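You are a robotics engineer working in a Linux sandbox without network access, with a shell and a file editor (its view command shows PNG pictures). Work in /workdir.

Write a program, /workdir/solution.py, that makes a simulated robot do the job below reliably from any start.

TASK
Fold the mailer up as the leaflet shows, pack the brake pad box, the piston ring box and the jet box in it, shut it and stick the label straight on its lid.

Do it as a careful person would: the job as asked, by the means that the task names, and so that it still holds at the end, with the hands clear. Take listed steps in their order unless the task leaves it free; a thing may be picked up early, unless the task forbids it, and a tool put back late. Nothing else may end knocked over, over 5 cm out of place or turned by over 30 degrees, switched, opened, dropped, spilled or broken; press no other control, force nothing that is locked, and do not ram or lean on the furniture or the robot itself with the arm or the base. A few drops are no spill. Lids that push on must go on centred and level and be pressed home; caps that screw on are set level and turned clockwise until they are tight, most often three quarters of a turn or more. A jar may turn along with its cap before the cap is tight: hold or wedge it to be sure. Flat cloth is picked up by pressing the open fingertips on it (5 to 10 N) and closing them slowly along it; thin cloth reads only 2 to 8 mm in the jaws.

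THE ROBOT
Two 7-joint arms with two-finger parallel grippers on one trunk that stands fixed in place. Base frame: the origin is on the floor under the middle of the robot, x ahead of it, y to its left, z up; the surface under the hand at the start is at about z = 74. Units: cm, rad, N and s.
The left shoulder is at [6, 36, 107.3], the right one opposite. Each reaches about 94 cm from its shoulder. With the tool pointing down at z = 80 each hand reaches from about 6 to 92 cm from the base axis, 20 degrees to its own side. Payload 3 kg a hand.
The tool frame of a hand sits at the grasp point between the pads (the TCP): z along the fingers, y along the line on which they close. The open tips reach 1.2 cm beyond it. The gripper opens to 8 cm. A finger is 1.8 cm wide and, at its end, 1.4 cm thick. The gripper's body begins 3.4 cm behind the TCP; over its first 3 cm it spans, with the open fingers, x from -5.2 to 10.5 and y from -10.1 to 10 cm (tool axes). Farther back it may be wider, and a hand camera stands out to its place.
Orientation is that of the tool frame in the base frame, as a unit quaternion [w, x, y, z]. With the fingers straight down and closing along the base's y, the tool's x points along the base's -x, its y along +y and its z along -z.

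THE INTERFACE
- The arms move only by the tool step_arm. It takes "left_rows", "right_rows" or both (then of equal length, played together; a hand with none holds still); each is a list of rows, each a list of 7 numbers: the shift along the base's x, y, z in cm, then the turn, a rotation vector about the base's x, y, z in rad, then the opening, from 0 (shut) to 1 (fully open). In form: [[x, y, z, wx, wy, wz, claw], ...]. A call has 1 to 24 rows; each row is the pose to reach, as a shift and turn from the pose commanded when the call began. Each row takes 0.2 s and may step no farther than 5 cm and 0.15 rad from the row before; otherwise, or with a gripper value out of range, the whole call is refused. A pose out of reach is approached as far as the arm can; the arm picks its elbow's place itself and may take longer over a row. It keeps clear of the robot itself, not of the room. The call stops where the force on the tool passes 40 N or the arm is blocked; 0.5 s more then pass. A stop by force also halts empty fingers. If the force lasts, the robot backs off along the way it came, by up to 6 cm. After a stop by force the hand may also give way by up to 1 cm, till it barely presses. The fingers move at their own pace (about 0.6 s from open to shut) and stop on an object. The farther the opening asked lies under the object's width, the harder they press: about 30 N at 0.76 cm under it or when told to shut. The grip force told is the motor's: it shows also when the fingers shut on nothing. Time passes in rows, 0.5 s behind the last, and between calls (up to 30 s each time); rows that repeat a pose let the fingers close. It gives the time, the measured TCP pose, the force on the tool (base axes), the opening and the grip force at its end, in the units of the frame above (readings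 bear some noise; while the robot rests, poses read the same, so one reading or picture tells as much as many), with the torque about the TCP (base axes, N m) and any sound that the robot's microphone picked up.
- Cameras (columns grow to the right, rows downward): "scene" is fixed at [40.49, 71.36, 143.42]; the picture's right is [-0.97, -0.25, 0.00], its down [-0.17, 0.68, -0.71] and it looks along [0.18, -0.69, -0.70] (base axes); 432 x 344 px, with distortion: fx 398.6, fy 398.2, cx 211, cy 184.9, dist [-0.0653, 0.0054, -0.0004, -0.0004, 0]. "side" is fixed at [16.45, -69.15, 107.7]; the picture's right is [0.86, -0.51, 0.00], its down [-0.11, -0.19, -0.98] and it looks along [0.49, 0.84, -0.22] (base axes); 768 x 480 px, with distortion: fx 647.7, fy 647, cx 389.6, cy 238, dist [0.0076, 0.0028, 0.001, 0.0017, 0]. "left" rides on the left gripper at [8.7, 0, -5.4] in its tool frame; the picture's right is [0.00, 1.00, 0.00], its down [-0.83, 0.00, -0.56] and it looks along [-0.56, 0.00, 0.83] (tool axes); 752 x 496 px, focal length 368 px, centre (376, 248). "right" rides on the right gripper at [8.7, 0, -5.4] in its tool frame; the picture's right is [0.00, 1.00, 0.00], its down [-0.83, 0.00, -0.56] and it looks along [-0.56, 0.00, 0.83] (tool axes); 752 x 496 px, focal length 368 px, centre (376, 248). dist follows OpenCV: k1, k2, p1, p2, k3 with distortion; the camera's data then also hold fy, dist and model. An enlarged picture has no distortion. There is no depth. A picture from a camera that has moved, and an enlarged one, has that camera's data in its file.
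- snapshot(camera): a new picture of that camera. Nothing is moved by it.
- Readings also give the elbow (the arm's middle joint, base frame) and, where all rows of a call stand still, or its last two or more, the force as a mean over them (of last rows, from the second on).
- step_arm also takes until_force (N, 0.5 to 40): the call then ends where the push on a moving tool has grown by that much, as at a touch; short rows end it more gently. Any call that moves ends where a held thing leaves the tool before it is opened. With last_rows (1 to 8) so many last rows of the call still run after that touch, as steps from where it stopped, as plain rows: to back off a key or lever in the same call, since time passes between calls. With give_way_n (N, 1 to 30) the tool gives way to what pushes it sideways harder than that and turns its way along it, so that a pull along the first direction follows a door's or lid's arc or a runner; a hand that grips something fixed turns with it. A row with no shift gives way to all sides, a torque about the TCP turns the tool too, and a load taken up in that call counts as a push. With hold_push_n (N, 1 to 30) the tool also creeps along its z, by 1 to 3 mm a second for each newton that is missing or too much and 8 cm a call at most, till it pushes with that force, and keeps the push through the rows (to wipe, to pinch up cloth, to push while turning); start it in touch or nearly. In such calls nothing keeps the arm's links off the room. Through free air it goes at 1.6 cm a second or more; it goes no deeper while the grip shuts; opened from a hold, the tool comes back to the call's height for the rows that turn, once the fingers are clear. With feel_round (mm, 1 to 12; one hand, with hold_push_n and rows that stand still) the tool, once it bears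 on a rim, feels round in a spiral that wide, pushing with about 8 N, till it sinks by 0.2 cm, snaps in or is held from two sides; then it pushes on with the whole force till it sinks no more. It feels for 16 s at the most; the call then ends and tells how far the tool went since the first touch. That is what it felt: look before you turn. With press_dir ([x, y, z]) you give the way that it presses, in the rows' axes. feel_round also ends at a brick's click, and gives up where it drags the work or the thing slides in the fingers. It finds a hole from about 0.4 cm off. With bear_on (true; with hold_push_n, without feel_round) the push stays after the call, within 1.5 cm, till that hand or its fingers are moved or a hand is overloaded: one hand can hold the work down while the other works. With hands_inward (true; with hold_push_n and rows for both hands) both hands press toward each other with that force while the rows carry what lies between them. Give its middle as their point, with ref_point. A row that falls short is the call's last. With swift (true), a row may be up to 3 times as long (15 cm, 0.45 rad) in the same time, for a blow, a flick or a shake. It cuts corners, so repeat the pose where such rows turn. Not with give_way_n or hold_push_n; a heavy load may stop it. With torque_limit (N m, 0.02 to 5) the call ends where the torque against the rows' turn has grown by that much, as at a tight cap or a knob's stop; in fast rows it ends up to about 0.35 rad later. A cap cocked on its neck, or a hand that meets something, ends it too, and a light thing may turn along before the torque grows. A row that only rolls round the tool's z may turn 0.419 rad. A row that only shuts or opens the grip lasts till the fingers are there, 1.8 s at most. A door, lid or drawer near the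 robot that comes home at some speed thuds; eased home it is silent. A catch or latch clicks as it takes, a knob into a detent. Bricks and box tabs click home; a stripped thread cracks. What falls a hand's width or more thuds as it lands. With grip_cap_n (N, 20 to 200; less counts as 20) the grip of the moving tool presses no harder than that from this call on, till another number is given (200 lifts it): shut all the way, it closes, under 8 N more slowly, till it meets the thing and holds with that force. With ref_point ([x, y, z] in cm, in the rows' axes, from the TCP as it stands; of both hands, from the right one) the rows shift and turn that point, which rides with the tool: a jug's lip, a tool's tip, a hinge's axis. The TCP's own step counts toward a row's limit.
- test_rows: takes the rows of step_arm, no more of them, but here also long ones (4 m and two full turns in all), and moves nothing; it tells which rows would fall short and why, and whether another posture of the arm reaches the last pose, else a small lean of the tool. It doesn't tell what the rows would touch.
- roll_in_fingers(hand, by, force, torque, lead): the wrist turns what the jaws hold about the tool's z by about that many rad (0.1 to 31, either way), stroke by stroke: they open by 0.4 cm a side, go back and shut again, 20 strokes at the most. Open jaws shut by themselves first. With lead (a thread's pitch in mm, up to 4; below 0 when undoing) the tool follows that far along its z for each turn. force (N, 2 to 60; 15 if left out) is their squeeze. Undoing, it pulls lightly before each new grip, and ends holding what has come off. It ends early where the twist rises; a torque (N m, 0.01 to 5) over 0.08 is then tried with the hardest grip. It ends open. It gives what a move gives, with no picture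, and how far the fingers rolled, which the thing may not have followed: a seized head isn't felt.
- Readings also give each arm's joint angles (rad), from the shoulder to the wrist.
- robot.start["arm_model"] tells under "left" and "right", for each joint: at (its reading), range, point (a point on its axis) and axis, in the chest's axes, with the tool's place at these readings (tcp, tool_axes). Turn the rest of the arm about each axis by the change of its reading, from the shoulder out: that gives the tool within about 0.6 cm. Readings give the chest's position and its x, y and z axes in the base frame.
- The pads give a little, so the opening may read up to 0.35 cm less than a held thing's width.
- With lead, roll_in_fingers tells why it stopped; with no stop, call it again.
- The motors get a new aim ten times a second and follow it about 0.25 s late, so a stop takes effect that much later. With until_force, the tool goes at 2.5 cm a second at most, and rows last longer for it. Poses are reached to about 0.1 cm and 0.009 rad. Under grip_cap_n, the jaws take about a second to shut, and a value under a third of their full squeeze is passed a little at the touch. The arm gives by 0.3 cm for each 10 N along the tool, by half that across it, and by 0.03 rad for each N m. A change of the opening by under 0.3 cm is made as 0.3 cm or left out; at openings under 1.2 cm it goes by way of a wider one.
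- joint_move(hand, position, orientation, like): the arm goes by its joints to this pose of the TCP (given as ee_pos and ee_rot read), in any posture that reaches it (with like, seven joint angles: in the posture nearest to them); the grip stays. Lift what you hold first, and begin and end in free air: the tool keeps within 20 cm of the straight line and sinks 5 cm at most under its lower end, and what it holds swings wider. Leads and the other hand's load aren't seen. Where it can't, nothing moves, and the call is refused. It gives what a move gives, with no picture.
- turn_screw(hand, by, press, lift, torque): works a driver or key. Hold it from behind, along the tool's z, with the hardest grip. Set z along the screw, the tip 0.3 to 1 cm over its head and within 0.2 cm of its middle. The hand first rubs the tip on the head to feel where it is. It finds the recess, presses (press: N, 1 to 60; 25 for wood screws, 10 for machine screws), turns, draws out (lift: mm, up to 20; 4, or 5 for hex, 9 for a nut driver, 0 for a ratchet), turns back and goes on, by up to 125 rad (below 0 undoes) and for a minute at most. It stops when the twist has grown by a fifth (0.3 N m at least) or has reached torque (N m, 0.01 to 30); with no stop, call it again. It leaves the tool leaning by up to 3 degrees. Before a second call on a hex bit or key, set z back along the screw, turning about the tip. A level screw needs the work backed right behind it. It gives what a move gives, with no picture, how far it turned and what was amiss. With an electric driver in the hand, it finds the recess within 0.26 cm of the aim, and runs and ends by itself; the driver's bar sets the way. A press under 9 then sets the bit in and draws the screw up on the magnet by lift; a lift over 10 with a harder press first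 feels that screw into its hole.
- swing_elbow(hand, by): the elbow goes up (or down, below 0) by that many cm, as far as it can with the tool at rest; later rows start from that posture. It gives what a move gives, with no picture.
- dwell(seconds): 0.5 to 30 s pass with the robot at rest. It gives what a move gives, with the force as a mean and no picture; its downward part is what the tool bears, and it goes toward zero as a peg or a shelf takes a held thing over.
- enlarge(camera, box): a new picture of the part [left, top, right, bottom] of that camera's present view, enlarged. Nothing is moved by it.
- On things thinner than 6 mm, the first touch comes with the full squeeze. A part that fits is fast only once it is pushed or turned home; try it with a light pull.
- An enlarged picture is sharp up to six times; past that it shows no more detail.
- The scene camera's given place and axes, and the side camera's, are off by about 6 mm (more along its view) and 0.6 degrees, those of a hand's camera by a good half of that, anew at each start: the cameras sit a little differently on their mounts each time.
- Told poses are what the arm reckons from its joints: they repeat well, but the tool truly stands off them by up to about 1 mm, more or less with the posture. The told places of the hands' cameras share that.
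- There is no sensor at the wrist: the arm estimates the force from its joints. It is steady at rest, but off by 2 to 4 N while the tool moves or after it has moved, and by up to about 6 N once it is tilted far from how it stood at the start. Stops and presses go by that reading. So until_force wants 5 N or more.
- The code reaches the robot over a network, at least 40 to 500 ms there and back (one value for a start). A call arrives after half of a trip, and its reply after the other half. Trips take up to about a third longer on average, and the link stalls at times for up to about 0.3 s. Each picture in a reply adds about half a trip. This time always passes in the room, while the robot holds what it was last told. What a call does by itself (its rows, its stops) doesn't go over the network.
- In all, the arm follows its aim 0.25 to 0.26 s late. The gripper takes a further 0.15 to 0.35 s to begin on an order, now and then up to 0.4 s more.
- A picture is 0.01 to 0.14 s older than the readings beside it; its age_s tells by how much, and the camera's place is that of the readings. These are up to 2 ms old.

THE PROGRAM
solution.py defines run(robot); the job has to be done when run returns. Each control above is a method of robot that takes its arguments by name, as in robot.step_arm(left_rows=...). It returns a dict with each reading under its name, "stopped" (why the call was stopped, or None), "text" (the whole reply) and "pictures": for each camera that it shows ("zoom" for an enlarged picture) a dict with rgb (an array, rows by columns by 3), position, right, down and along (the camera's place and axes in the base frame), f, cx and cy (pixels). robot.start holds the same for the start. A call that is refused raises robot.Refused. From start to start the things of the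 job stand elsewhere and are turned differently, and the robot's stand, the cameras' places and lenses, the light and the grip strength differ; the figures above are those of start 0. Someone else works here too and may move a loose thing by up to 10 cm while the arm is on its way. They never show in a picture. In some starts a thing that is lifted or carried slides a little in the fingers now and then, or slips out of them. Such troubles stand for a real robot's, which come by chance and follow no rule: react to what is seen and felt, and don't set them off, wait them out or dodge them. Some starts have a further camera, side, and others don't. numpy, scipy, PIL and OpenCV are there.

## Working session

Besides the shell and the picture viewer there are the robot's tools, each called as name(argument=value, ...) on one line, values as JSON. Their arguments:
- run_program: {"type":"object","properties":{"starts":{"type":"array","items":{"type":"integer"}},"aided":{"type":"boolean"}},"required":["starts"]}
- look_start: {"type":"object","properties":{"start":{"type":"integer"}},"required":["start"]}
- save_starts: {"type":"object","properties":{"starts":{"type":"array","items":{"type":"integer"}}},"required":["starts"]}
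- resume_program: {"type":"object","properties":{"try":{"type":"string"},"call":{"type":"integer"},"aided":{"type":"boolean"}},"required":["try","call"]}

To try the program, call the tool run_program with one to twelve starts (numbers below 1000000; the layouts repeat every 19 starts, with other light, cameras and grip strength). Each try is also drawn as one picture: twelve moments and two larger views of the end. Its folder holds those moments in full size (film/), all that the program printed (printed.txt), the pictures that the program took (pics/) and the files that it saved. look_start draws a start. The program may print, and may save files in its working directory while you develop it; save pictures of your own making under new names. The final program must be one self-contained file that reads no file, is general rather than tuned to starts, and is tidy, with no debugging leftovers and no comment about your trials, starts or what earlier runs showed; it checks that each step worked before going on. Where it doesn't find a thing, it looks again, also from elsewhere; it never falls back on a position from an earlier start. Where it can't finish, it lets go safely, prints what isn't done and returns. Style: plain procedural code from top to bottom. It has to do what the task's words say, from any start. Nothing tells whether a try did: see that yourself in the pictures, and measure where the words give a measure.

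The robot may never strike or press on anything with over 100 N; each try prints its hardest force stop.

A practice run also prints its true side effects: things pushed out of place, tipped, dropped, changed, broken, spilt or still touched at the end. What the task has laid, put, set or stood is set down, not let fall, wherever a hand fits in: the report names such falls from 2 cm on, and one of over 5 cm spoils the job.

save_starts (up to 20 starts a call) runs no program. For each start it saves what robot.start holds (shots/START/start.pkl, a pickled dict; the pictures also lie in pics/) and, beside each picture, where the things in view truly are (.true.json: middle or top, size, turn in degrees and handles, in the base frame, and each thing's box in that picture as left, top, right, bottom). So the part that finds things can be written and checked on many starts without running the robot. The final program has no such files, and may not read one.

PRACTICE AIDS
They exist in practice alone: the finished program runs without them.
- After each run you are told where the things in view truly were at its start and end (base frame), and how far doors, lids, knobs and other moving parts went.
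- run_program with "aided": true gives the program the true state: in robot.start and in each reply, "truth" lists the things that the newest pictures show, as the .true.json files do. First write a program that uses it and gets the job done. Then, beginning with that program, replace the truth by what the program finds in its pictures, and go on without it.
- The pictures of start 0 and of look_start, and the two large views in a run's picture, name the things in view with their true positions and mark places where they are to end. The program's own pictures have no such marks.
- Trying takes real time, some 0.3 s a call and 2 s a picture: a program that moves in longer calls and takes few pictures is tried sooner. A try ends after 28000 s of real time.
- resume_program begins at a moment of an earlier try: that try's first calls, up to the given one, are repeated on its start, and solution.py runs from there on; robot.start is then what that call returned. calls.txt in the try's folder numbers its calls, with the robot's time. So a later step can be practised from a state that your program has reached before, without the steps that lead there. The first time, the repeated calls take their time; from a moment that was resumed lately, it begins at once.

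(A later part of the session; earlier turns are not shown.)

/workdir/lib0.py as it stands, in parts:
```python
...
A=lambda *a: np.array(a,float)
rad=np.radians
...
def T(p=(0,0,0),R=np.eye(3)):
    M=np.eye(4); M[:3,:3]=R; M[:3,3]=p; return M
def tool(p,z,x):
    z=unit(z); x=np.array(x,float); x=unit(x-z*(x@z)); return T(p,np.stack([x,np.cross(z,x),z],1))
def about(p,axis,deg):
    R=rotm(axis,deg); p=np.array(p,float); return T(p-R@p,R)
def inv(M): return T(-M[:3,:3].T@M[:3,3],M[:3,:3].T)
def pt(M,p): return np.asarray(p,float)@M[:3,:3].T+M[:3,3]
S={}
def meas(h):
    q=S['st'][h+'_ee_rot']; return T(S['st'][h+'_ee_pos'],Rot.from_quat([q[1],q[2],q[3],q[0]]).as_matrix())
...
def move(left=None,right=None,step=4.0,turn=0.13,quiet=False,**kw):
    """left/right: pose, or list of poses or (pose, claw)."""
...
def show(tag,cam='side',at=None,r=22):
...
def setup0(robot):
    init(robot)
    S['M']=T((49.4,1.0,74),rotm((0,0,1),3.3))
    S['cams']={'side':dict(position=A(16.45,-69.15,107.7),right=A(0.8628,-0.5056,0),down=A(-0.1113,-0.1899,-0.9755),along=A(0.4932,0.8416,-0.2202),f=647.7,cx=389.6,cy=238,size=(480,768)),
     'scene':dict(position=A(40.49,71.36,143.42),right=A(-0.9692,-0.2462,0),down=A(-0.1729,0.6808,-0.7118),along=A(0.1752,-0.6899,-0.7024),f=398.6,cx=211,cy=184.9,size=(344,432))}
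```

View /workdir/runs/003_start0/m0.jpg

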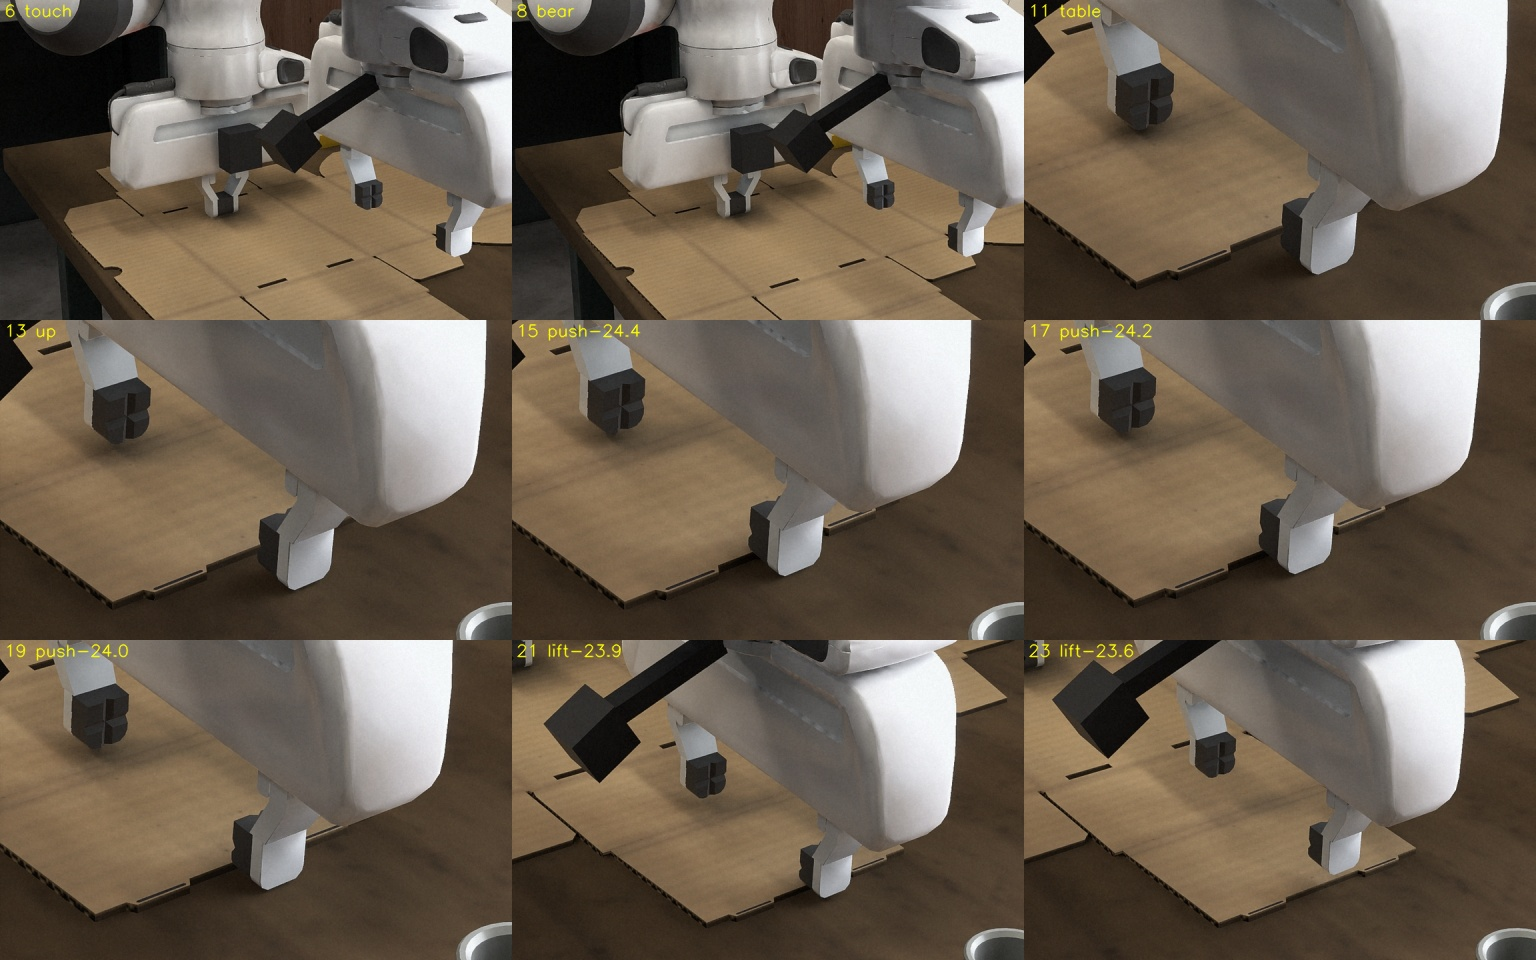

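View /workdir/v/h.png

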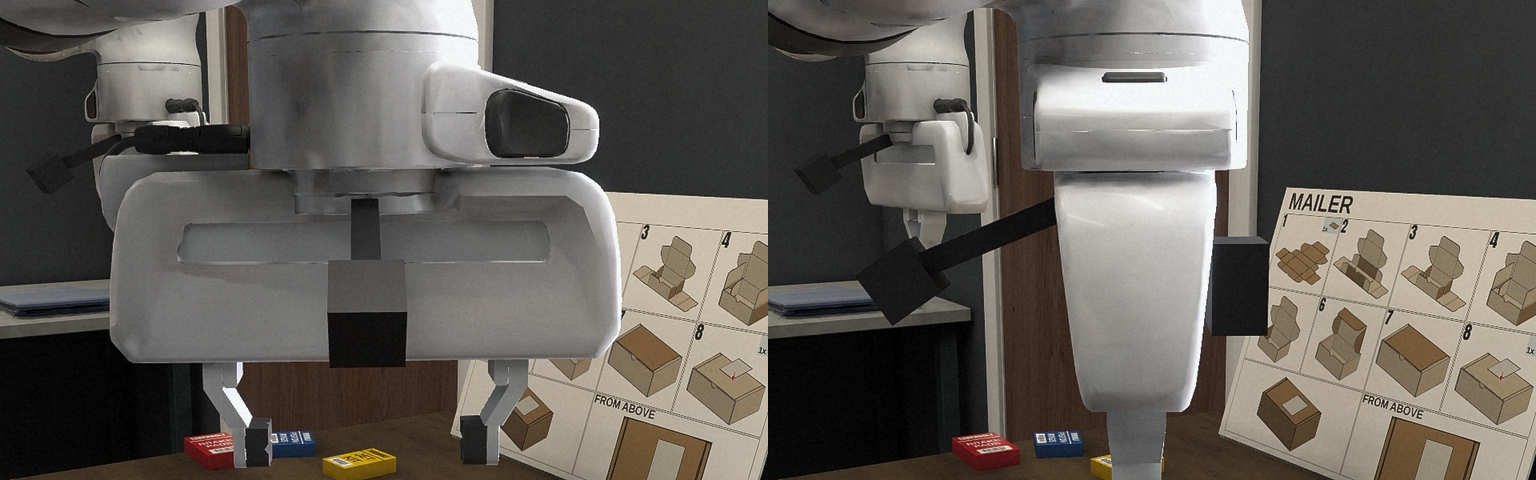

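```bash
cd /workdir; cat > e1.py <<'E'
def run(robot):
    setup0(robot); M=S['M']; D=(0,0,-1)
    S['leftc']=0;S['rightc']=1
    def fin(v,w,tilt):
        return M@T((0,v,w))@about((0,0,0),(1,0,0),tilt)@tool((0,4,1.2),D,(-1,0,0))
    S['right']=fin(-24.4,0.22,4)
    for v,w in ((-24.38,0.5),(-24.33,1.0),(-24.2,2.0),(-24.0,3.0),(-23.4,5.0),(-22.3,7.0)):
        move(right=fin(v,w,4),step=0.2)
        show(f'lift{v}',at=(0,-20,2),r=12)
E
cat lib0.py e1.py > solution.py
```

```text
(no output)
```

resume_program(try="003_start0", call=16, aided=true)

```text
start 0: the program ran to its end; ended at 34 s after 12 calls; force stops 0; side effects: parcel is still touched; picture: runs/004_start0/film.png
truly, at the start (base frame, cm): mailer middle [49.4, 1.0, 74.1], turned -87.0 degrees; brake pad box middle [58.8, 34.4, 74.9], turned -2.0 degrees; mailer inside top [49.8, 1.0, 74.3], turned -87.0 degrees; piston ring box middle [67.0, 32.9, 74.8], turned -112.0 degrees; jet box middle [69.6, 21.7, 74.8], turned -85.0 degrees; label middle [71.1, -24.0, 81.5], turned -107.0 degrees; label feeder middle [75.0, -25.2, 77.7], turned -107.0 degrees; mailer right back ear middle [59.6, -10.7, 74.1], turned to 0.0 degrees (shut 90.0, open 0.0); mailer right lid wing middle [69.3, -9.3, 74.1], turned to 0.0 degrees (shut 90.0, open 0.0); mailer right wall top middle [50.3, -16.3, 74.1], turned to 0.0 degrees (shut 90.0, open 0.0); mailer right outer wall middle [50.1, -12.4, 74.1], turned to 0.0 degrees (shut 90.0, open 0.0); mailer right inner wall middle [50.6, -20.1, 74.1], turned to 0.0 degrees (shut 90.0, open 0.0); mailer left inner wall middle [48.2, 22.0, 74.1], turned to 0.0 degrees (shut 90.0, open 0.0); mailer back wall middle [59.1, 1.5, 74.1], turned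 to -0.0 degrees (shut 90.0, open 0.0); mailer left wall top middle [48.4, 18.2, 74.1], turned to 0.0 degrees (shut 90.0, open 0.0); mailer lid middle [68.6, 2.0, 74.1], turned to -0.0 degrees (shut 90.0, open 0.0)
truly, at the end (base frame, cm): mailer middle [49.4, 0.9, 74.1], turned -87.0 degrees; brake pad box middle [58.8, 34.4, 74.9], turned -2.0 degrees; mailer inside top [49.8, 1.0, 74.3], turned -87.0 degrees; piston ring box middle [67.0, 32.9, 74.8], turned -112.0 degrees; jet box middle [69.6, 21.7, 74.8], turned -85.0 degrees; label middle [71.1, -24.0, 81.5], turned -107.0 degrees; mailer left outer wall middle [48.7, 14.3, 74.2], turned to 0.0 degrees (shut 90.0, open 0.0); mailer right wall top middle [50.4, -16.3, 74.2], turned to -0.0 degrees (shut 90.0, open 0.0); mailer right inner wall middle [50.6, -20.1, 74.2], turned to -0.0 degrees (shut 90.0, open 0.0); mailer right outer wall middle [50.2, -12.4, 74.2], turned to 0.1 degrees (shut 90.0, open 0.0); mailer left wall top middle [48.4, 18.2, 74.2], turned to -0.0 degrees (shut 90.0, open 0.0); mailer left back ear middle [58.3, 13.7, 74.2], turned to 0.0 degrees (shut 90.0, open 0.0); mailer back wall middle [59.1, 1.5, 74.1], turned to -0.0 degrees (shut 90.0, open 0.0); mailer left front ear middle [39.2, 12.6, 74.2], turned to 0.0 degrees (shut 90.0, open 0.0); mailer front wall middle [39.7, 0.4, 74.2], turned to 0.0 degrees (shut 90.0, open 0.0); mailer right back ear middle [59.6, -10.8, 74.2], turned to 0.0 degrees (shut 90.0, open 0.0)
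truly, parts that move: mailer right back ear turns from 90 (shut) to 0 (open) degrees: 0 at the start, 0 to 0 on the way, 0 at the end; mailer right lid wing turns from 90 (shut) to 0 (open) degrees: 0 at the start, 0 to 0 on the way, 0 at the end; mailer right wall top turns from 90 (shut) to 0 (open) degrees: 0 at the start, 0 to 0 on the way, -0 at the end; mailer right outer wall turns from 90 (shut) to 0 (open) degrees: 0 at the start, 0 to 0.1 on the way, 0.1 at the end; mailer right inner wall turns from 90 (shut) to 0 (open) degrees: 0 at the start, 0 to 0 on the way, -0 at the end; mailer left inner wall turns from 90 (shut) to 0 (open) degrees: 0 at the start, 0 to 0 on the way, -0 at the end; mailer back wall turns from 90 (shut) to 0 (open) degrees: -0 at the start, -0 to -0 on the way, -0 at the end; mailer left wall top turns from 90 (shut) to 0 (open) degrees: 0 at the start, 0 to 0 on the way, -0 at the end
[2] lift-24.38: M=[49.4, 0.9, 74.1, -87.0, 0] bw=-0.0 fw=0.0 lbe=0.0 lfe=0.0 low=0.0 lwt=-0.0 rbe=0.0 riw=-0.0 row=0.1 rwt=0.0
      L [0.06 6.02 1.53] [-2.   0.6  8. ] 0.0  R [  0.03 -20.43   1.93] [ 2.  -0.3 -0.8] 7.99
[4] lift-24.33: M=[49.4, 0.9, 74.1, -87.0, 0] bw=-0.0 fw=0.0 lbe=0.0 lfe=0.0 low=0.0 lwt=-0.0 rbe=0.0 riw=-0.0 row=0.1 rwt=-0.0
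      L [0.06 6.02 1.53] [-1.8  0.6  8. ] 0.0  R [  0.02 -20.44   2.43] [1.5 0.1 0.7] 7.99
[6] lift-24.2: M=[49.4, 0.9, 74.1, -87.0, 0] bw=-0.0 fw=0.0 lbe=0.0 lfe=0.0 low=0.0 lwt=-0.0 rbe=0.0 riw=-0.0 row=0.1 rwt=-0.0
      L [0.06 6.02 1.53] [-1.8  0.8  8.1] 0.0  R [  0.03 -20.27   3.47] [ 1.4 -1.1  0.3] 7.99
[8] lift-24.0: M=[49.4, 0.9, 74.1, -87.0, 0] bw=-0.0 fw=0.0 lbe=0.0 lfe=0.0 low=0.0 lwt=-0.0 rbe=0.0 riw=-0.0 row=0.1 rwt=-0.0
      L [0.06 6.02 1.53] [-1.6  0.3  7.5] 0.0  R [  0.06 -20.14   4.47] [ 2.2 -0.7  1.3] 7.99
[10] lift-23.4: M=[49.4, 0.9, 74.1, -87.0, 0] bw=-0.0 fw=0.0 lbe=0.0 lfe=0.0 low=0.0 lwt=-0.0 rbe=0.0 riw=-0.0 row=0.1 rwt=-0.0
      L [0.06 6.02 1.53] [-1.9  0.2  7.9] 0.0  R [ -0.01 -19.5    6.49] [ 1.8 -0.2 -0.6] 7.99
[12] lift-22.3: M=[49.4, 0.9, 74.1, -87.0, 0] bw=-0.0 fw=0.0 lbe=0.0 lfe=0.0 low=0.0 lwt=-0.0 rbe=0.0 riw=-0.0 row=0.1 rwt=-0.0
      L [0.07 6.02 1.53] [-1.9  0.3  7.9] 0.0  R [  0.05 -18.43   8.51] [1.3 0.2 0.5] 7.99
```

```bash
cd /workdir; cat > e1.py <<'E'
def run(robot):
    setup0(robot); M=S['M']; D=(0,0,-1)
    S['leftc']=0;S['rightc']=1
    def fin(v,w,tilt):
        return M@T((0,v,w))@about((0,0,0),(1,0,0),tilt)@tool((0,4,1.2),D,(-1,0,0))
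    t=2.6
    move(right=fin(-25.5,0.6,t))
    move(right=fin(-25.5,-0.5,t),step=0.1,until_force=5)
    z=(inv(M)@meas('right')@T((0,-4,1.2)))[:3,3]; print('tip',z,(inv(M)@S['right']@T((0,-4,1.2)))[:3,3])
    z0=z[2]
    for v in (-25,-24.6,-24.5,-24.4):
        move(right=fin(v,z0,t),step=0.2)
        show(f'push{v}',at=(0,-24,1),r=4)
    for v,w in ((-24.38,0.3),(-24.35,0.6),(-24.3,1.0),(-24.2,2.0),(-24.0,3.0)):
        move(right=fin(v,w,t),step=0.2)
        show(f'lift{v}',at=(0,-24,1),r=4)
E
cat lib0.py e1.py > solution.py
```

```text
(no output)
```

resume_program(try="003_start0", call=11, aided=true)

```text
start 0: the program ran to its end; ended at 30 s after 20 calls; force stops 0; side effects: parcel is still touched; parcel right inner is still touched; picture: runs/005_start0/film.png
truly, at the start (base frame, cm): mailer middle [49.4, 1.0, 74.1], turned -87.0 degrees; brake pad box middle [58.8, 34.4, 74.9], turned -2.0 degrees; mailer inside top [49.8, 1.0, 74.3], turned -87.0 degrees; piston ring box middle [67.0, 32.9, 74.8], turned -112.0 degrees; jet box middle [69.6, 21.7, 74.8], turned -85.0 degrees; label middle [71.1, -24.0, 81.5], turned -107.0 degrees; label feeder middle [75.0, -25.2, 77.7], turned -107.0 degrees; mailer right back ear middle [59.6, -10.7, 74.1], turned to 0.0 degrees (shut 90.0, open 0.0); mailer right lid wing middle [69.3, -9.3, 74.1], turned to 0.0 degrees (shut 90.0, open 0.0); mailer right wall top middle [50.3, -16.3, 74.1], turned to 0.0 degrees (shut 90.0, open 0.0); mailer right outer wall middle [50.1, -12.4, 74.1], turned to 0.0 degrees (shut 90.0, open 0.0); mailer right inner wall middle [50.6, -20.1, 74.1], turned to 0.0 degrees (shut 90.0, open 0.0); mailer left inner wall middle [48.2, 22.0, 74.1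], turned to 0.0 degrees (shut 90.0, open 0.0); mailer back wall middle [59.1, 1.5, 74.1], turned to -0.0 degrees (shut 90.0, open 0.0); mailer left wall top middle [48.4, 18.2, 74.1], turned to 0.0 degrees (shut 90.0, open 0.0); mailer lid middle [68.6, 2.0, 74.1], turned to -0.0 degrees (shut 90.0, open 0.0)
truly, at the end (base frame, cm): mailer middle [49.4, 1.0, 74.1], turned -87.0 degrees; brake pad box middle [58.8, 34.4, 74.9], turned -2.0 degrees; mailer inside top [49.8, 1.1, 74.3], turned -87.0 degrees; piston ring box middle [67.0, 32.9, 74.8], turned -112.0 degrees; jet box middle [69.6, 21.7, 74.8], turned -85.0 degrees; label middle [71.1, -24.0, 81.5], turned -107.0 degrees; mailer right inner wall middle [50.6, -19.8, 76.1], turned to 5.6 degrees (shut 90.0, open 0.0); mailer right wall top middle [50.4, -16.2, 75.0], turned to 6.0 degrees (shut 90.0, open 0.0); mailer left outer wall middle [48.7, 14.4, 74.2], turned to 0.0 degrees (shut 90.0, open 0.0); mailer right outer wall middle [50.2, -12.3, 74.5], turned to 6.0 degrees (shut 90.0, open 0.0); mailer left wall top middle [48.5, 18.3, 74.2], turned to -0.0 degrees (shut 90.0, open 0.0); mailer left back ear middle [58.3, 13.8, 74.2], turned to 0.0 degrees (shut 90.0, open 0.0); mailer back wall middle [59.1, 1.6, 74.1], turned to -0.0 degrees (shut 90.0, open 0.0); mailer front wall middle [39.8, 0.5, 74.2], turned to 0.0 degrees (shut 90.0, open 0.0); mailer left front ear middle [39.2, 12.8, 74.2], turned to 0.0 degrees (shut 90.0, open 0.0); mailer right back ear middle [59.6, -10.7, 74.2], turned to 0.0 degrees (shut 90.0, open 0.0)
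truly, parts that move: mailer right back ear turns from 90 (shut) to 0 (open) degrees: 0 at the start, 0 to 0 on the way, 0 at the end; mailer right lid wing turns from 90 (shut) to 0 (open) degrees: 0 at the start, 0 to 0 on the way, 0 at the end; mailer right wall top turns from 90 (shut) to 0 (open) degrees: 0 at the start, 0 to 6 on the way, 6 at the end; mailer right outer wall turns from 90 (shut) to 0 (open) degrees: 0 at the start, 0 to 6 on the way, 6 at the end; mailer right inner wall turns from 90 (shut) to 0 (open) degrees: 0 at the start, 0 to 5.6 on the way, 5.6 at the end; mailer left inner wall turns from 90 (shut) to 0 (open) degrees: 0 at the start, 0 to 0 on the way, -0 at the end; mailer back wall turns from 90 (shut) to 0 (open) degrees: -0 at the start, -0 to -0 on the way, -0 at the end; mailer left wall top turns from 90 (shut) to 0 (open) degrees: 0 at the start, 0 to 0 on the way, -0 at the end
  stopped: stopped in row 7 (right hand): the force on the tool changed by as much as was asked; the commanded pose now lies on the row's line, as far along as the tool got
tip [ -0.08 -25.54   0.06] [ -0.08 -25.54   0.06]
[4] push-25: M=[49.4, 0.9, 74.1, -87.0, 0] bw=-0.0 fw=0.0 lbe=0.0 lfe=0.0 low=0.0 lwt=-0.0 rbe=0.0 riw=-0.0 row=0.0 rwt=-0.0
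      L [0.06 6.02 1.53] [-1.7  0.4  7.7] 0.0  R [ -0.01 -21.08   1.47] [ 1.8 -1.1  0.8] 7.99
[6] push-24.6: M=[49.4, 0.9, 74.1, -87.0, 0] bw=-0.0 fw=0.0 lbe=0.0 lfe=0.0 low=0.0 lwt=-0.0 rbe=0.0 riw=-0.0 row=0.0 rwt=-0.0
      L [0.06 6.02 1.53] [-1.4  0.3  7.3] 0.0  R [  0.05 -20.62   1.45] [0.6 0.2 1.8] 7.99
[8] push-24.5: M=[49.4, 0.9, 74.1, -87.0, 0] bw=-0.0 fw=0.0 lbe=0.0 lfe=0.0 low=0.0 lwt=-0.0 rbe=0.0 riw=-0.0 row=0.0 rwt=-0.0
      L [0.06 6.02 1.53] [-1.8  0.6  7.7] 0.0  R [  0.02 -20.58   1.44] [ 1.1 -2.2  1.4] 7.99
[10] push-24.4: M=[49.4, 0.9, 74.1, -87.0, 0] bw=0.0 fw=0.0 lbe=0.0 lfe=0.0 low=0.0 lwt=-0.0 rbe=0.0 riw=-0.0 row=0.1 rwt=-0.0
      L [0.06 6.02 1.53] [-1.8  0.5  7.7] 0.0  R [  0.01 -20.56   1.45] [ 1.5 -3.6  1.4] 7.99
[12] lift-24.38: M=[49.4, 1.0, 74.1, -87.0, 0] bw=0.0 fw=0.0 lbe=0.0 lfe=0.0 low=0.0 lwt=-0.0 rbe=0.0 riw=0.0 row=0.9 rwt=0.0
      L [0.07 6.08 1.54] [-2.2  2.2  8.2] 0.0  R [  0.06 -20.49   1.67] [ 2.1 -3.3  1.5] 7.99
[14] lift-24.35: M=[49.4, 1.0, 74.1, -87.0, 0] bw=-0.0 fw=0.0 lbe=0.0 lfe=0.0 low=0.0 lwt=-0.0 rbe=0.0 riw=0.3 row=1.5 rwt=0.4
      L [0.07 6.08 1.54] [-2.1  2.1  8.1] 0.0  R [  0.   -20.46   1.92] [ 2.3 -3.7  0.7] 7.99
[16] lift-24.3: M=[49.4, 1.0, 74.1, -87.0, 0] bw=-0.0 fw=0.0 lbe=0.0 lfe=0.0 low=0.0 lwt=-0.0 rbe=0.0 riw=1.3 row=2.3 rwt=1.5
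      L [0.07 6.09 1.54] [-1.9  2.1  7.9] 0.0  R [  0.02 -20.43   2.4 ] [ 1.9 -4.3  1.3] 7.99
[18] lift-24.2: M=[49.4, 1.0, 74.1, -87.0, 0] bw=-0.0 fw=0.0 lbe=0.0 lfe=0.0 low=0.0 lwt=-0.0 rbe=0.0 riw=3.4 row=4.0 rwt=3.6
      L [0.08 6.09 1.54] [-2.   2.4  8.2] 0.0  R [  0.02 -20.31   3.36] [ 2. -4.  1.] 7.99
[20] lift-24.0: M=[49.4, 1.0, 74.1, -87.0, 0] bw=-0.0 fw=0.0 lbe=0.0 lfe=0.0 low=0.0 lwt=-0.0 rbe=0.0 riw=5.6 row=6.0 rwt=6.0
      L [0.08 6.09 1.54] [-1.6  2.3  7.7] 0.0  R [  0.03 -20.09   4.43] [ 2.2 -4.   0.1] 7.99
```

View /workdir/runs/005_start0/m0.jpg

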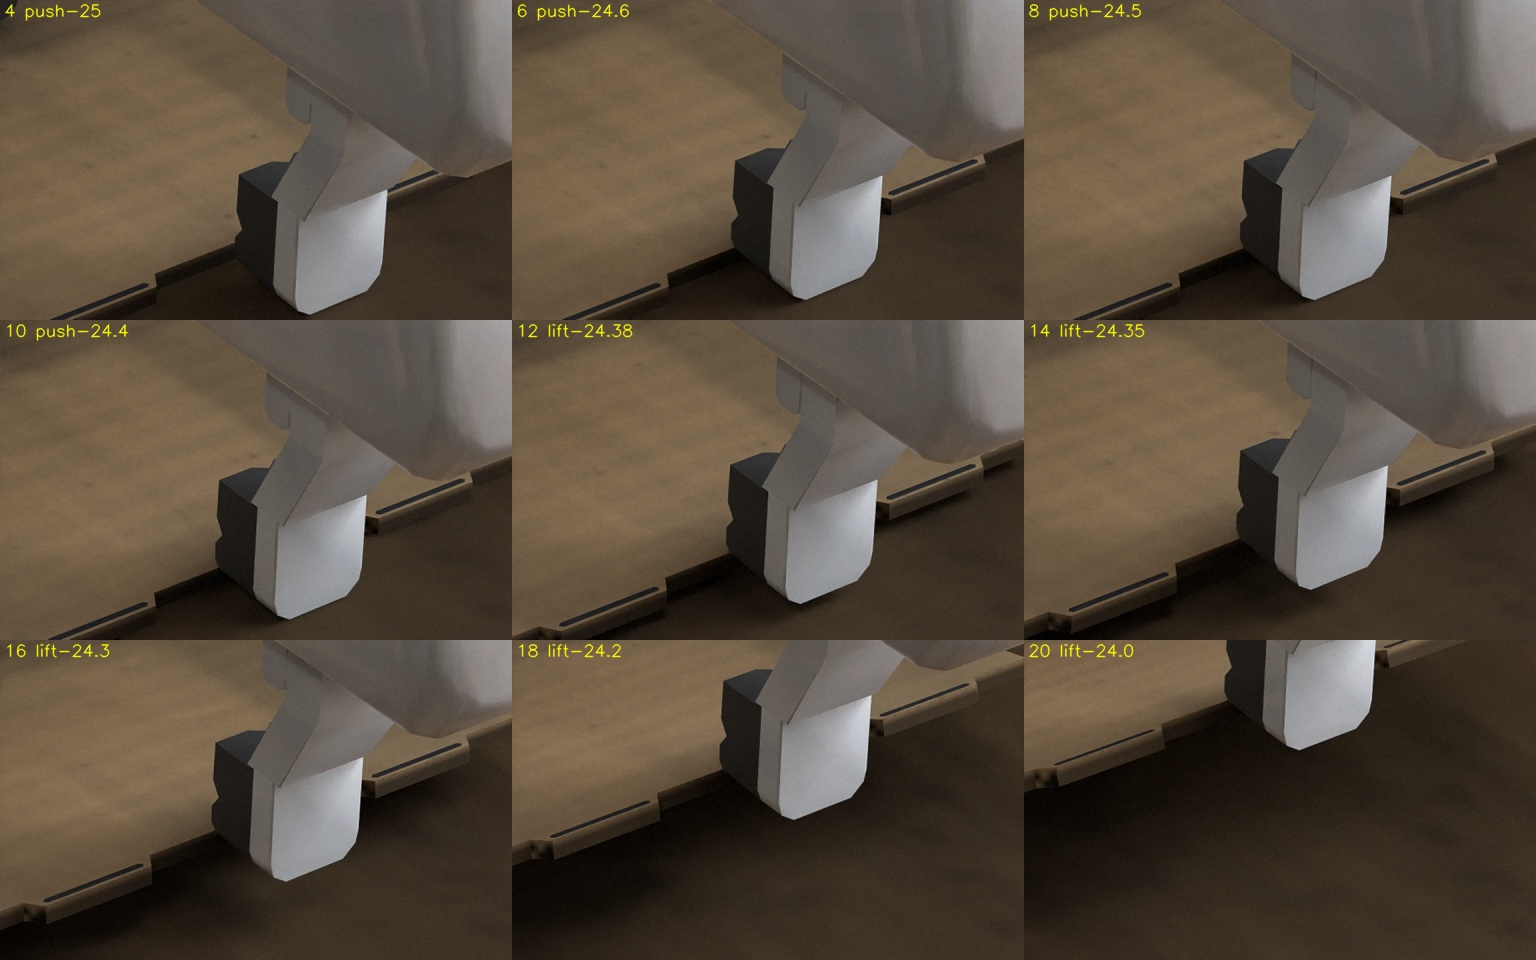

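```bash
cd /workdir; cat > e1.py <<'E'
def run(robot):
    setup0(robot); M=S['M']; D=(0,0,-1)
    S['leftc']=0;S['rightc']=1
    def fin(v,w,tilt):
        return M@T((0,v,w))@about((0,0,0),(1,0,0),tilt)@tool((0,4,1.2),D,(-1,0,0))
    t=2.6
    S['right']=fin(-24.0,3.0,t)
    for v,w,t in ((-23.7,4.0,15),(-23.2,5.0,30),(-22.0,5.5,45),(-20,6.0,50)):
        move(right=fin(v,w,t),step=0.3,turn=0.05)
        show(f'lift{v}',at=(0,-18,5),r=12)
    move(right=fin(-26,5.0,45),step=1)
    show('free',at=(0,-18,5),r=12)
E
cat lib0.py e1.py > solution.py
```

```text
(no output)
```

resume_program(try="005_start0", call=30, aided=true)

```text
start 0: the program ran to its end; ended at 40 s after 10 calls; force stops 0; side effects: parcel is still touched; picture: runs/006_start0/film.png
truly, at the start (base frame, cm): mailer middle [49.4, 1.0, 74.1], turned -87.0 degrees; brake pad box middle [58.8, 34.4, 74.9], turned -2.0 degrees; mailer inside top [49.8, 1.0, 74.3], turned -87.0 degrees; piston ring box middle [67.0, 32.9, 74.8], turned -112.0 degrees; jet box middle [69.6, 21.7, 74.8], turned -85.0 degrees; label middle [71.1, -24.0, 81.5], turned -107.0 degrees; label feeder middle [75.0, -25.2, 77.7], turned -107.0 degrees; mailer right back ear middle [59.6, -10.7, 74.1], turned to 0.0 degrees (shut 90.0, open 0.0); mailer right lid wing middle [69.3, -9.3, 74.1], turned to 0.0 degrees (shut 90.0, open 0.0); mailer right wall top middle [50.3, -16.3, 74.1], turned to 0.0 degrees (shut 90.0, open 0.0); mailer right outer wall middle [50.1, -12.4, 74.1], turned to 0.0 degrees (shut 90.0, open 0.0); mailer right inner wall middle [50.6, -20.1, 74.1], turned to 0.0 degrees (shut 90.0, open 0.0); mailer left inner wall middle [48.2, 22.0, 74.1], turned to 0.0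 degrees (shut 90.0, open 0.0); mailer back wall middle [59.1, 1.5, 74.1], turned to -0.0 degrees (shut 90.0, open 0.0); mailer left wall top middle [48.4, 18.2, 74.1], turned to 0.0 degrees (shut 90.0, open 0.0); mailer lid middle [68.6, 2.0, 74.1], turned to -0.0 degrees (shut 90.0, open 0.0)
truly, at the end (base frame, cm): mailer middle [49.4, 1.0, 74.1], turned -87.0 degrees; brake pad box middle [58.8, 34.4, 74.9], turned -2.0 degrees; mailer inside top [49.8, 1.0, 74.3], turned -87.0 degrees; piston ring box middle [67.0, 32.9, 74.8], turned -112.0 degrees; jet box middle [69.6, 21.7, 74.8], turned -85.0 degrees; label middle [71.1, -24.0, 81.5], turned -107.0 degrees; mailer left outer wall middle [48.7, 14.4, 74.2], turned to 0.0 degrees (shut 90.0, open 0.0); mailer right inner wall middle [50.6, -20.1, 74.2], turned to 0.0 degrees (shut 90.0, open 0.0); mailer right wall top middle [50.4, -16.3, 74.2], turned to -0.1 degrees (shut 90.0, open 0.0); mailer left wall top middle [48.5, 18.2, 74.2], turned to -0.0 degrees (shut 90.0, open 0.0); mailer left back ear middle [58.3, 13.8, 74.2], turned to 0.0 degrees (shut 90.0, open 0.0); mailer back wall middle [59.1, 1.5, 74.1], turned to -0.0 degrees (shut 90.0, open 0.0); mailer front wall middle [39.8, 0.5, 74.2], turned to 0.0 degrees (shut 90.0, open 0.0); mailer left front ear middle [39.2, 12.7, 74.2], turned to 0.0 degrees (shut 90.0, open 0.0); mailer right outer wall middle [50.2, -12.4, 74.2], turned to 0.1 degrees (shut 90.0, open 0.0); mailer left inner wall middle [48.3, 22.1, 74.2], turned to -0.0 degrees (shut 90.0, open 0.0)
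truly, parts that move: mailer right back ear turns from 90 (shut) to 0 (open) degrees: 0 at the start, 0 to 0 on the way, 0 at the end; mailer right lid wing turns from 90 (shut) to 0 (open) degrees: 0 at the start, 0 to 0 on the way, 0 at the end; mailer right wall top turns from 90 (shut) to 0 (open) degrees: 0 at the start, -0.1 to 6 on the way, -0.1 at the end; mailer right outer wall turns from 90 (shut) to 0 (open) degrees: 0 at the start, 0 to 6 on the way, 0.1 at the end; mailer right inner wall turns from 90 (shut) to 0 (open) degrees: 0 at the start, 0 to 5.6 on the way, 0 at the end; mailer left inner wall turns from 90 (shut) to 0 (open) degrees: 0 at the start, 0 to 0 on the way, -0 at the end; mailer back wall turns from 90 (shut) to 0 (open) degrees: -0 at the start, -0 to -0 on the way, -0 at the end; mailer left wall top turns from 90 (shut) to 0 (open) degrees: 0 at the start, 0 to 0 on the way, -0 at the end
[2] lift-23.7: M=[49.4, 1.0, 74.1, -87.0, 0] bw=-0.0 fw=0.0 lbe=0.0 lfe=0.0 low=0.0 lwt=-0.0 rbe=0.0 riw=0.0 row=0.1 rwt=-0.1
      L [0.08 6.07 1.53] [-1.4  2.   7.6] 0.0  R [  0.03 -20.11   6.21] [ 0.9 -0.4  0.9] 7.99
[4] lift-23.2: M=[49.4, 1.0, 74.1, -87.0, 0] bw=-0.0 fw=0.0 lbe=0.0 lfe=0.0 low=0.0 lwt=-0.0 rfe=0.0 riw=0.0 row=0.1 rwt=-0.1
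      L [0.09 6.06 1.53] [-1.5  1.9  7.8] 0.0  R [ -0.03 -20.26   8.06] [ 3.1  0.2 -0.2] 7.99
[6] lift-22.0: M=[49.4, 1.0, 74.1, -87.0, 0] bw=-0.0 fw=0.0 lbe=0.0 lfe=0.0 liw=-0.0 low=0.0 lwt=-0.0 riw=0.0 row=0.1 rwt=-0.1
      L [0.08 6.05 1.53] [-1.   0.7  7.1] 0.0  R [ -0.03 -19.91   9.16] [2.1 0.3 0.5] 7.99
[8] lift-20: M=[49.4, 1.0, 74.1, -87.0, 0] bw=-0.0 fw=0.0 lbe=0.0 lfe=0.0 low=0.0 lwt=-0.0 rfe=0.0 riw=0.0 row=0.1 rwt=-0.1
      L [0.09 6.02 1.5 ] [-0.7  1.   7.8] 0.0  R [  0.03 -18.3    9.86] [ 1.1 -0.7  0.9] 7.99
[10] free: M=[49.4, 1.0, 74.1, -87.0, 0] bw=-0.0 fw=0.0 lbe=0.0 lfe=0.0 liw=-0.0 low=0.0 lwt=-0.0 riw=0.0 row=0.1 rwt=-0.1
      L [0.09 6.02 1.5 ] [-1.2  1.2  8.6] 0.0  R [  0.04 -24.     8.68] [2.  0.8 1.5] 7.99
```

```bash
cd /workdir; cat > e1.py <<'E'
def run(robot):
    setup0(robot); M=S['M']; D=(0,0,-1)
    S['leftc']=0;S['rightc']=1
    def fin(v,w,tilt):
        return M@T((0,v,w))@about((0,0,0),(1,0,0),tilt)@tool((0,4,1.2),D,(-1,0,0))
    t=2.6
    S['right']=fin(-24.0,3.0,t)
    for v,w,t in ((-23.55,4.0,0),(-22.9,5.0,-4),(-22.1,6,-8),(-21.1,7,-14),(-19.8,8,-20),(-18.2,9,-28),(-16.5,9.7,-35),(-14,10.2,-45)):
        move(right=fin(v,w,t),step=0.3,turn=0.05)
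        show(f'lift{v}',at=(0,-16,5),r=14)
    move(right=fin(-14,16.0,-45),step=1)
    show('free',at=(0,-16,5),r=14)
E
cat lib0.py e1.py > solution.py
```

```text
(no output)
```

resume_program(try="005_start0", call=30, aided=true)

```text
start 0: the program ran to its end; ended at 43 s after 18 calls; force stops 0; side effects: parcel is still touched; picture: runs/007_start0/film.png
truly, at the start (base frame, cm): mailer middle [49.4, 1.0, 74.1], turned -87.0 degrees; brake pad box middle [58.8, 34.4, 74.9], turned -2.0 degrees; mailer inside top [49.8, 1.0, 74.3], turned -87.0 degrees; piston ring box middle [67.0, 32.9, 74.8], turned -112.0 degrees; jet box middle [69.6, 21.7, 74.8], turned -85.0 degrees; label middle [71.1, -24.0, 81.5], turned -107.0 degrees; label feeder middle [75.0, -25.2, 77.7], turned -107.0 degrees; mailer right back ear middle [59.6, -10.7, 74.1], turned to 0.0 degrees (shut 90.0, open 0.0); mailer right lid wing middle [69.3, -9.3, 74.1], turned to 0.0 degrees (shut 90.0, open 0.0); mailer right wall top middle [50.3, -16.3, 74.1], turned to 0.0 degrees (shut 90.0, open 0.0); mailer right outer wall middle [50.1, -12.4, 74.1], turned to 0.0 degrees (shut 90.0, open 0.0); mailer right inner wall middle [50.6, -20.1, 74.1], turned to 0.0 degrees (shut 90.0, open 0.0); mailer left inner wall middle [48.2, 22.0, 74.1], turned to 0.0 degrees (shut 90.0, open 0.0); mailer back wall middle [59.1, 1.5, 74.1], turned to -0.0 degrees (shut 90.0, open 0.0); mailer left wall top middle [48.4, 18.2, 74.1], turned to 0.0 degrees (shut 90.0, open 0.0); mailer lid middle [68.6, 2.0, 74.1], turned to -0.0 degrees (shut 90.0, open 0.0)
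truly, at the end (base frame, cm): mailer middle [49.4, 1.1, 74.1], turned -87.0 degrees; brake pad box middle [58.8, 34.4, 74.9], turned -2.0 degrees; mailer inside top [49.8, 1.1, 74.3], turned -87.0 degrees; piston ring box middle [67.0, 32.9, 74.8], turned -112.0 degrees; jet box middle [69.6, 21.7, 74.8], turned -85.0 degrees; label middle [71.1, -24.0, 81.5], turned -107.0 degrees; mailer left outer wall middle [48.7, 14.4, 74.2], turned to 0.0 degrees (shut 90.0, open 0.0); mailer right outer wall middle [50.2, -12.3, 74.2], turned to 0.2 degrees (shut 90.0, open 0.0); mailer right wall top middle [50.4, -16.2, 74.2], turned to -0.0 degrees (shut 90.0, open 0.0); mailer right inner wall middle [50.6, -20.0, 74.2], turned to 0.2 degrees (shut 90.0, open 0.0); mailer left wall top middle [48.5, 18.3, 74.2], turned to -0.0 degrees (shut 90.0, open 0.0); mailer back wall middle [59.1, 1.6, 74.1], turned to -0.0 degrees (shut 90.0, open 0.0); mailer left back ear middle [58.3, 13.8, 74.2], turned to 0.0 degrees (shut 90.0, open 0.0); mailer front wall middle [39.8, 0.5, 74.2], turned to 0.0 degrees (shut 90.0, open 0.0); mailer left front ear middle [39.2, 12.8, 74.2], turned to 0.0 degrees (shut 90.0, open 0.0); mailer right front ear middle [40.5, -11.7, 74.2], turned to 0.0 degrees (shut 90.0, open 0.0)
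truly, parts that move: mailer right back ear turns from 90 (shut) to 0 (open) degrees: 0 at the start, 0 to 0 on the way, 0 at the end; mailer right lid wing turns from 90 (shut) to 0 (open) degrees: 0 at the start, 0 to 0 on the way, 0 at the end; mailer right wall top turns from 90 (shut) to 0 (open) degrees: 0 at the start, 0 to 6 on the way, -0 at the end; mailer right outer wall turns from 90 (shut) to 0 (open) degrees: 0 at the start, 0 to 6 on the way, 0.2 at the end; mailer right inner wall turns from 90 (shut) to 0 (open) degrees: 0 at the start, 0 to 5.6 on the way, 0.2 at the end; mailer left inner wall turns from 90 (shut) to 0 (open) degrees: 0 at the start, 0 to 0 on the way, 0 at the end; mailer back wall turns from 90 (shut) to 0 (open) degrees: -0 at the start, -0 to -0 on the way, -0 at the end; mailer left wall top turns from 90 (shut) to 0 (open) degrees: 0 at the start, 0 to 0 on the way, -0 at the end
[2] lift-23.55: M=[49.4, 1.1, 74.1, -87.0, 0] bw=-0.0 fw=0.0 lbe=0.0 lfe=0.0 low=0.0 lwt=-0.0 rbe=0.0 riw=0.2 row=0.2 rwt=-0.0
      L [0.07 6.06 1.53] [-1.4  2.6  7.5] 0.0  R [ -0.01 -19.48   5.16] [ 0.7 -1.9  0.8] 7.99
[4] lift-22.9: M=[49.4, 1.1, 74.1, -87.0, 0] bw=-0.0 fw=0.0 lbe=0.0 lfe=0.0 low=0.0 lwt=-0.0 rbe=0.0 riw=0.2 row=0.2 rwt=-0.0
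      L [0.07 6.06 1.53] [-1.4  1.4  7.2] 0.0  R [  0.06 -18.79   5.91] [ 1.2 -0.5 -0.2] 7.99
[6] lift-22.1: M=[49.4, 1.1, 74.1, -87.0, 0] bw=-0.0 fw=0.0 lbe=0.0 lfe=0.0 low=0.0 lwt=-0.0 rbe=0.0 riw=0.2 row=0.2 rwt=-0.0
      L [0.07 6.06 1.53] [-1.4  2.1  7.4] 0.0  R [  0.04 -17.92   6.67] [ 1.8 -0.4  1.7] 7.99
[8] lift-21.1: M=[49.4, 1.1, 74.1, -87.0, 0] bw=-0.0 fw=0.0 lbe=0.0 lfe=0.0 low=0.0 lwt=-0.0 rbe=0.0 riw=0.2 row=0.2 rwt=-0.0
      L [0.07 6.06 1.53] [-1.5  1.5  7.5] 0.0  R [  0.07 -16.87   7.23] [ 2.2 -0.9  0.2] 7.99
[10] lift-19.8: M=[49.4, 1.1, 74.1, -87.0, 0] bw=-0.0 fw=0.0 lbe=0.0 lfe=0.0 low=0.0 lwt=-0.0 rfe=0.0 riw=0.2 row=0.2 rwt=-0.0
      L [0.07 6.06 1.53] [-1.9  2.1  8. ] 0.0  R [ -0.02 -15.6    7.73] [ 0.9 -0.5  0.7] 7.99
[12] lift-18.2: M=[49.4, 1.1, 74.1, -87.0, 0] bw=-0.0 fw=0.0 lbe=0.0 lfe=0.0 low=0.0 lwt=-0.0 rbe=0.0 riw=0.2 row=0.2 rwt=-0.0
      L [0.07 6.06 1.53] [-1.3  1.6  7.4] 0.0  R [  0.   -14.03   8.23] [ 2.1  0.4 -0.9] 7.99
  !! off right [1.22 0.1 ] : [[1.0, 0.0, 0.0002], [0.0, 1.0, 0.0], [-0.0002, 0.0, 1.0]]
[14] lift-16.5: M=[49.4, 1.1, 74.1, -87.0, 0] bw=-0.0 fw=0.0 lbe=0.0 lfe=0.0 low=0.0 lwt=-0.0 rfe=0.0 riw=0.2 row=0.2 rwt=-0.0
      L [0.07 6.06 1.53] [-1.6  1.9  7.7] 0.0  R [  0.02 -13.74   8.22] [ 1.3 -1.4  1. ] 7.99
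  !! off right [3.42 0.27] : [[1.0, 0.0, 0.0002], [0.0, 1.0, 0.0], [-0.0002, 0.0, 1.0]]
[16] lift-14: M=[49.4, 1.1, 74.1, -87.0, 0] bw=-0.0 fw=0.0 lbe=0.0 lfe=0.0 low=0.0 lwt=-0.0 rfe=0.0 riw=0.2 row=0.2 rwt=-0.0
      L [0.08 6.05 1.53] [-1.7  2.   7.7] 0.0  R [  0.02 -13.74   8.23] [ 1.3 -1.3  1. ] 7.99
  !! off right [6.73 0.27] : [[1.0, 0.0, 0.0002], [0.0, 1.0, 0.0], [-0.0002, 0.0, 1.0]]
[18] free: M=[49.4, 1.1, 74.1, -87.0, 0] bw=-0.0 fw=0.0 lbe=0.0 lfe=0.0 low=0.0 lwt=-0.0 rfe=0.0 riw=0.2 row=0.2 rwt=-0.0
      L [0.08 6.05 1.53] [-1.7  2.   7.7] 0.0  R [  0.02 -13.74   8.23] [ 1.4 -1.3  1.1] 7.99
```

```bash
cd /workdir; cat > e1.py <<'E'
def run(robot):
    setup0(robot); M=S['M']; D=(0,0,-1)
    move(left=(M@tool((3,12,15),D,(0,1,0)),0),right=(M@tool((-15,-20,20),D,(-1,0,0)),0))
    move(left=M@tool((3,7,2.2),D,(1,0,0)))
    move(left=M@tool((3,7,0.5),D,(1,0,0)),step=0.1,until_force=5)
    M2=M@T((-3.5,0,0))
    move(left=T((M2@T((0,0,0)))[:3,3]-M[:3,3])@S['left'],step=0.5,hold_push_n=6,bear_on=True)
    show('drag')
    S['M']=M=M2
    def sp(ang,r=6.3,v=-4,lean=45,off=0.0):
        # closed finger tip under the front wall folded by ang
        H=about((-6.13,0,0.15),(0,1,0),ang)
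        p=pt(H,(-6.13-r,v,-off))
        z=A(np.sin(rad(lean)),0,-np.cos(rad(lean))); x=A(-np.cos(rad(lean)),0,-np.sin(rad(lean)))
        return M@tool(p,z,x)@T((0.75,0,-1.05))
    move(right=[T((-4,0,8))@sp(0,off=1.5),T((-4,0,0))@sp(0,off=1.5),sp(0,r=6.6,off=1.5)])
    show('under')
    for a0,a in ((0,20),(10,45),(25,70),(45,90),(60,110),(70,130),(80,150)):
        move(right=[sp(x,r=6.5 if x<30 else 6,lean=45 if x<90 else 45-(x-90)*.6) for x in np.arange(a0,a+1,5)],step=1)
        show(f'at{a}')
        move(right=[sp(x,r=6.5 if x<30 else 6,lean=45 if x<90 else 45-(x-90)*.6) for x in np.arange(a,max(a-60,-6)-1,-5)],step=1)
        show(f'rel{a}')
    robot.dwell(seconds=20)
    show('later')
E
cat lib0.py e1.py > solution.py
```

```text
(no output)
```

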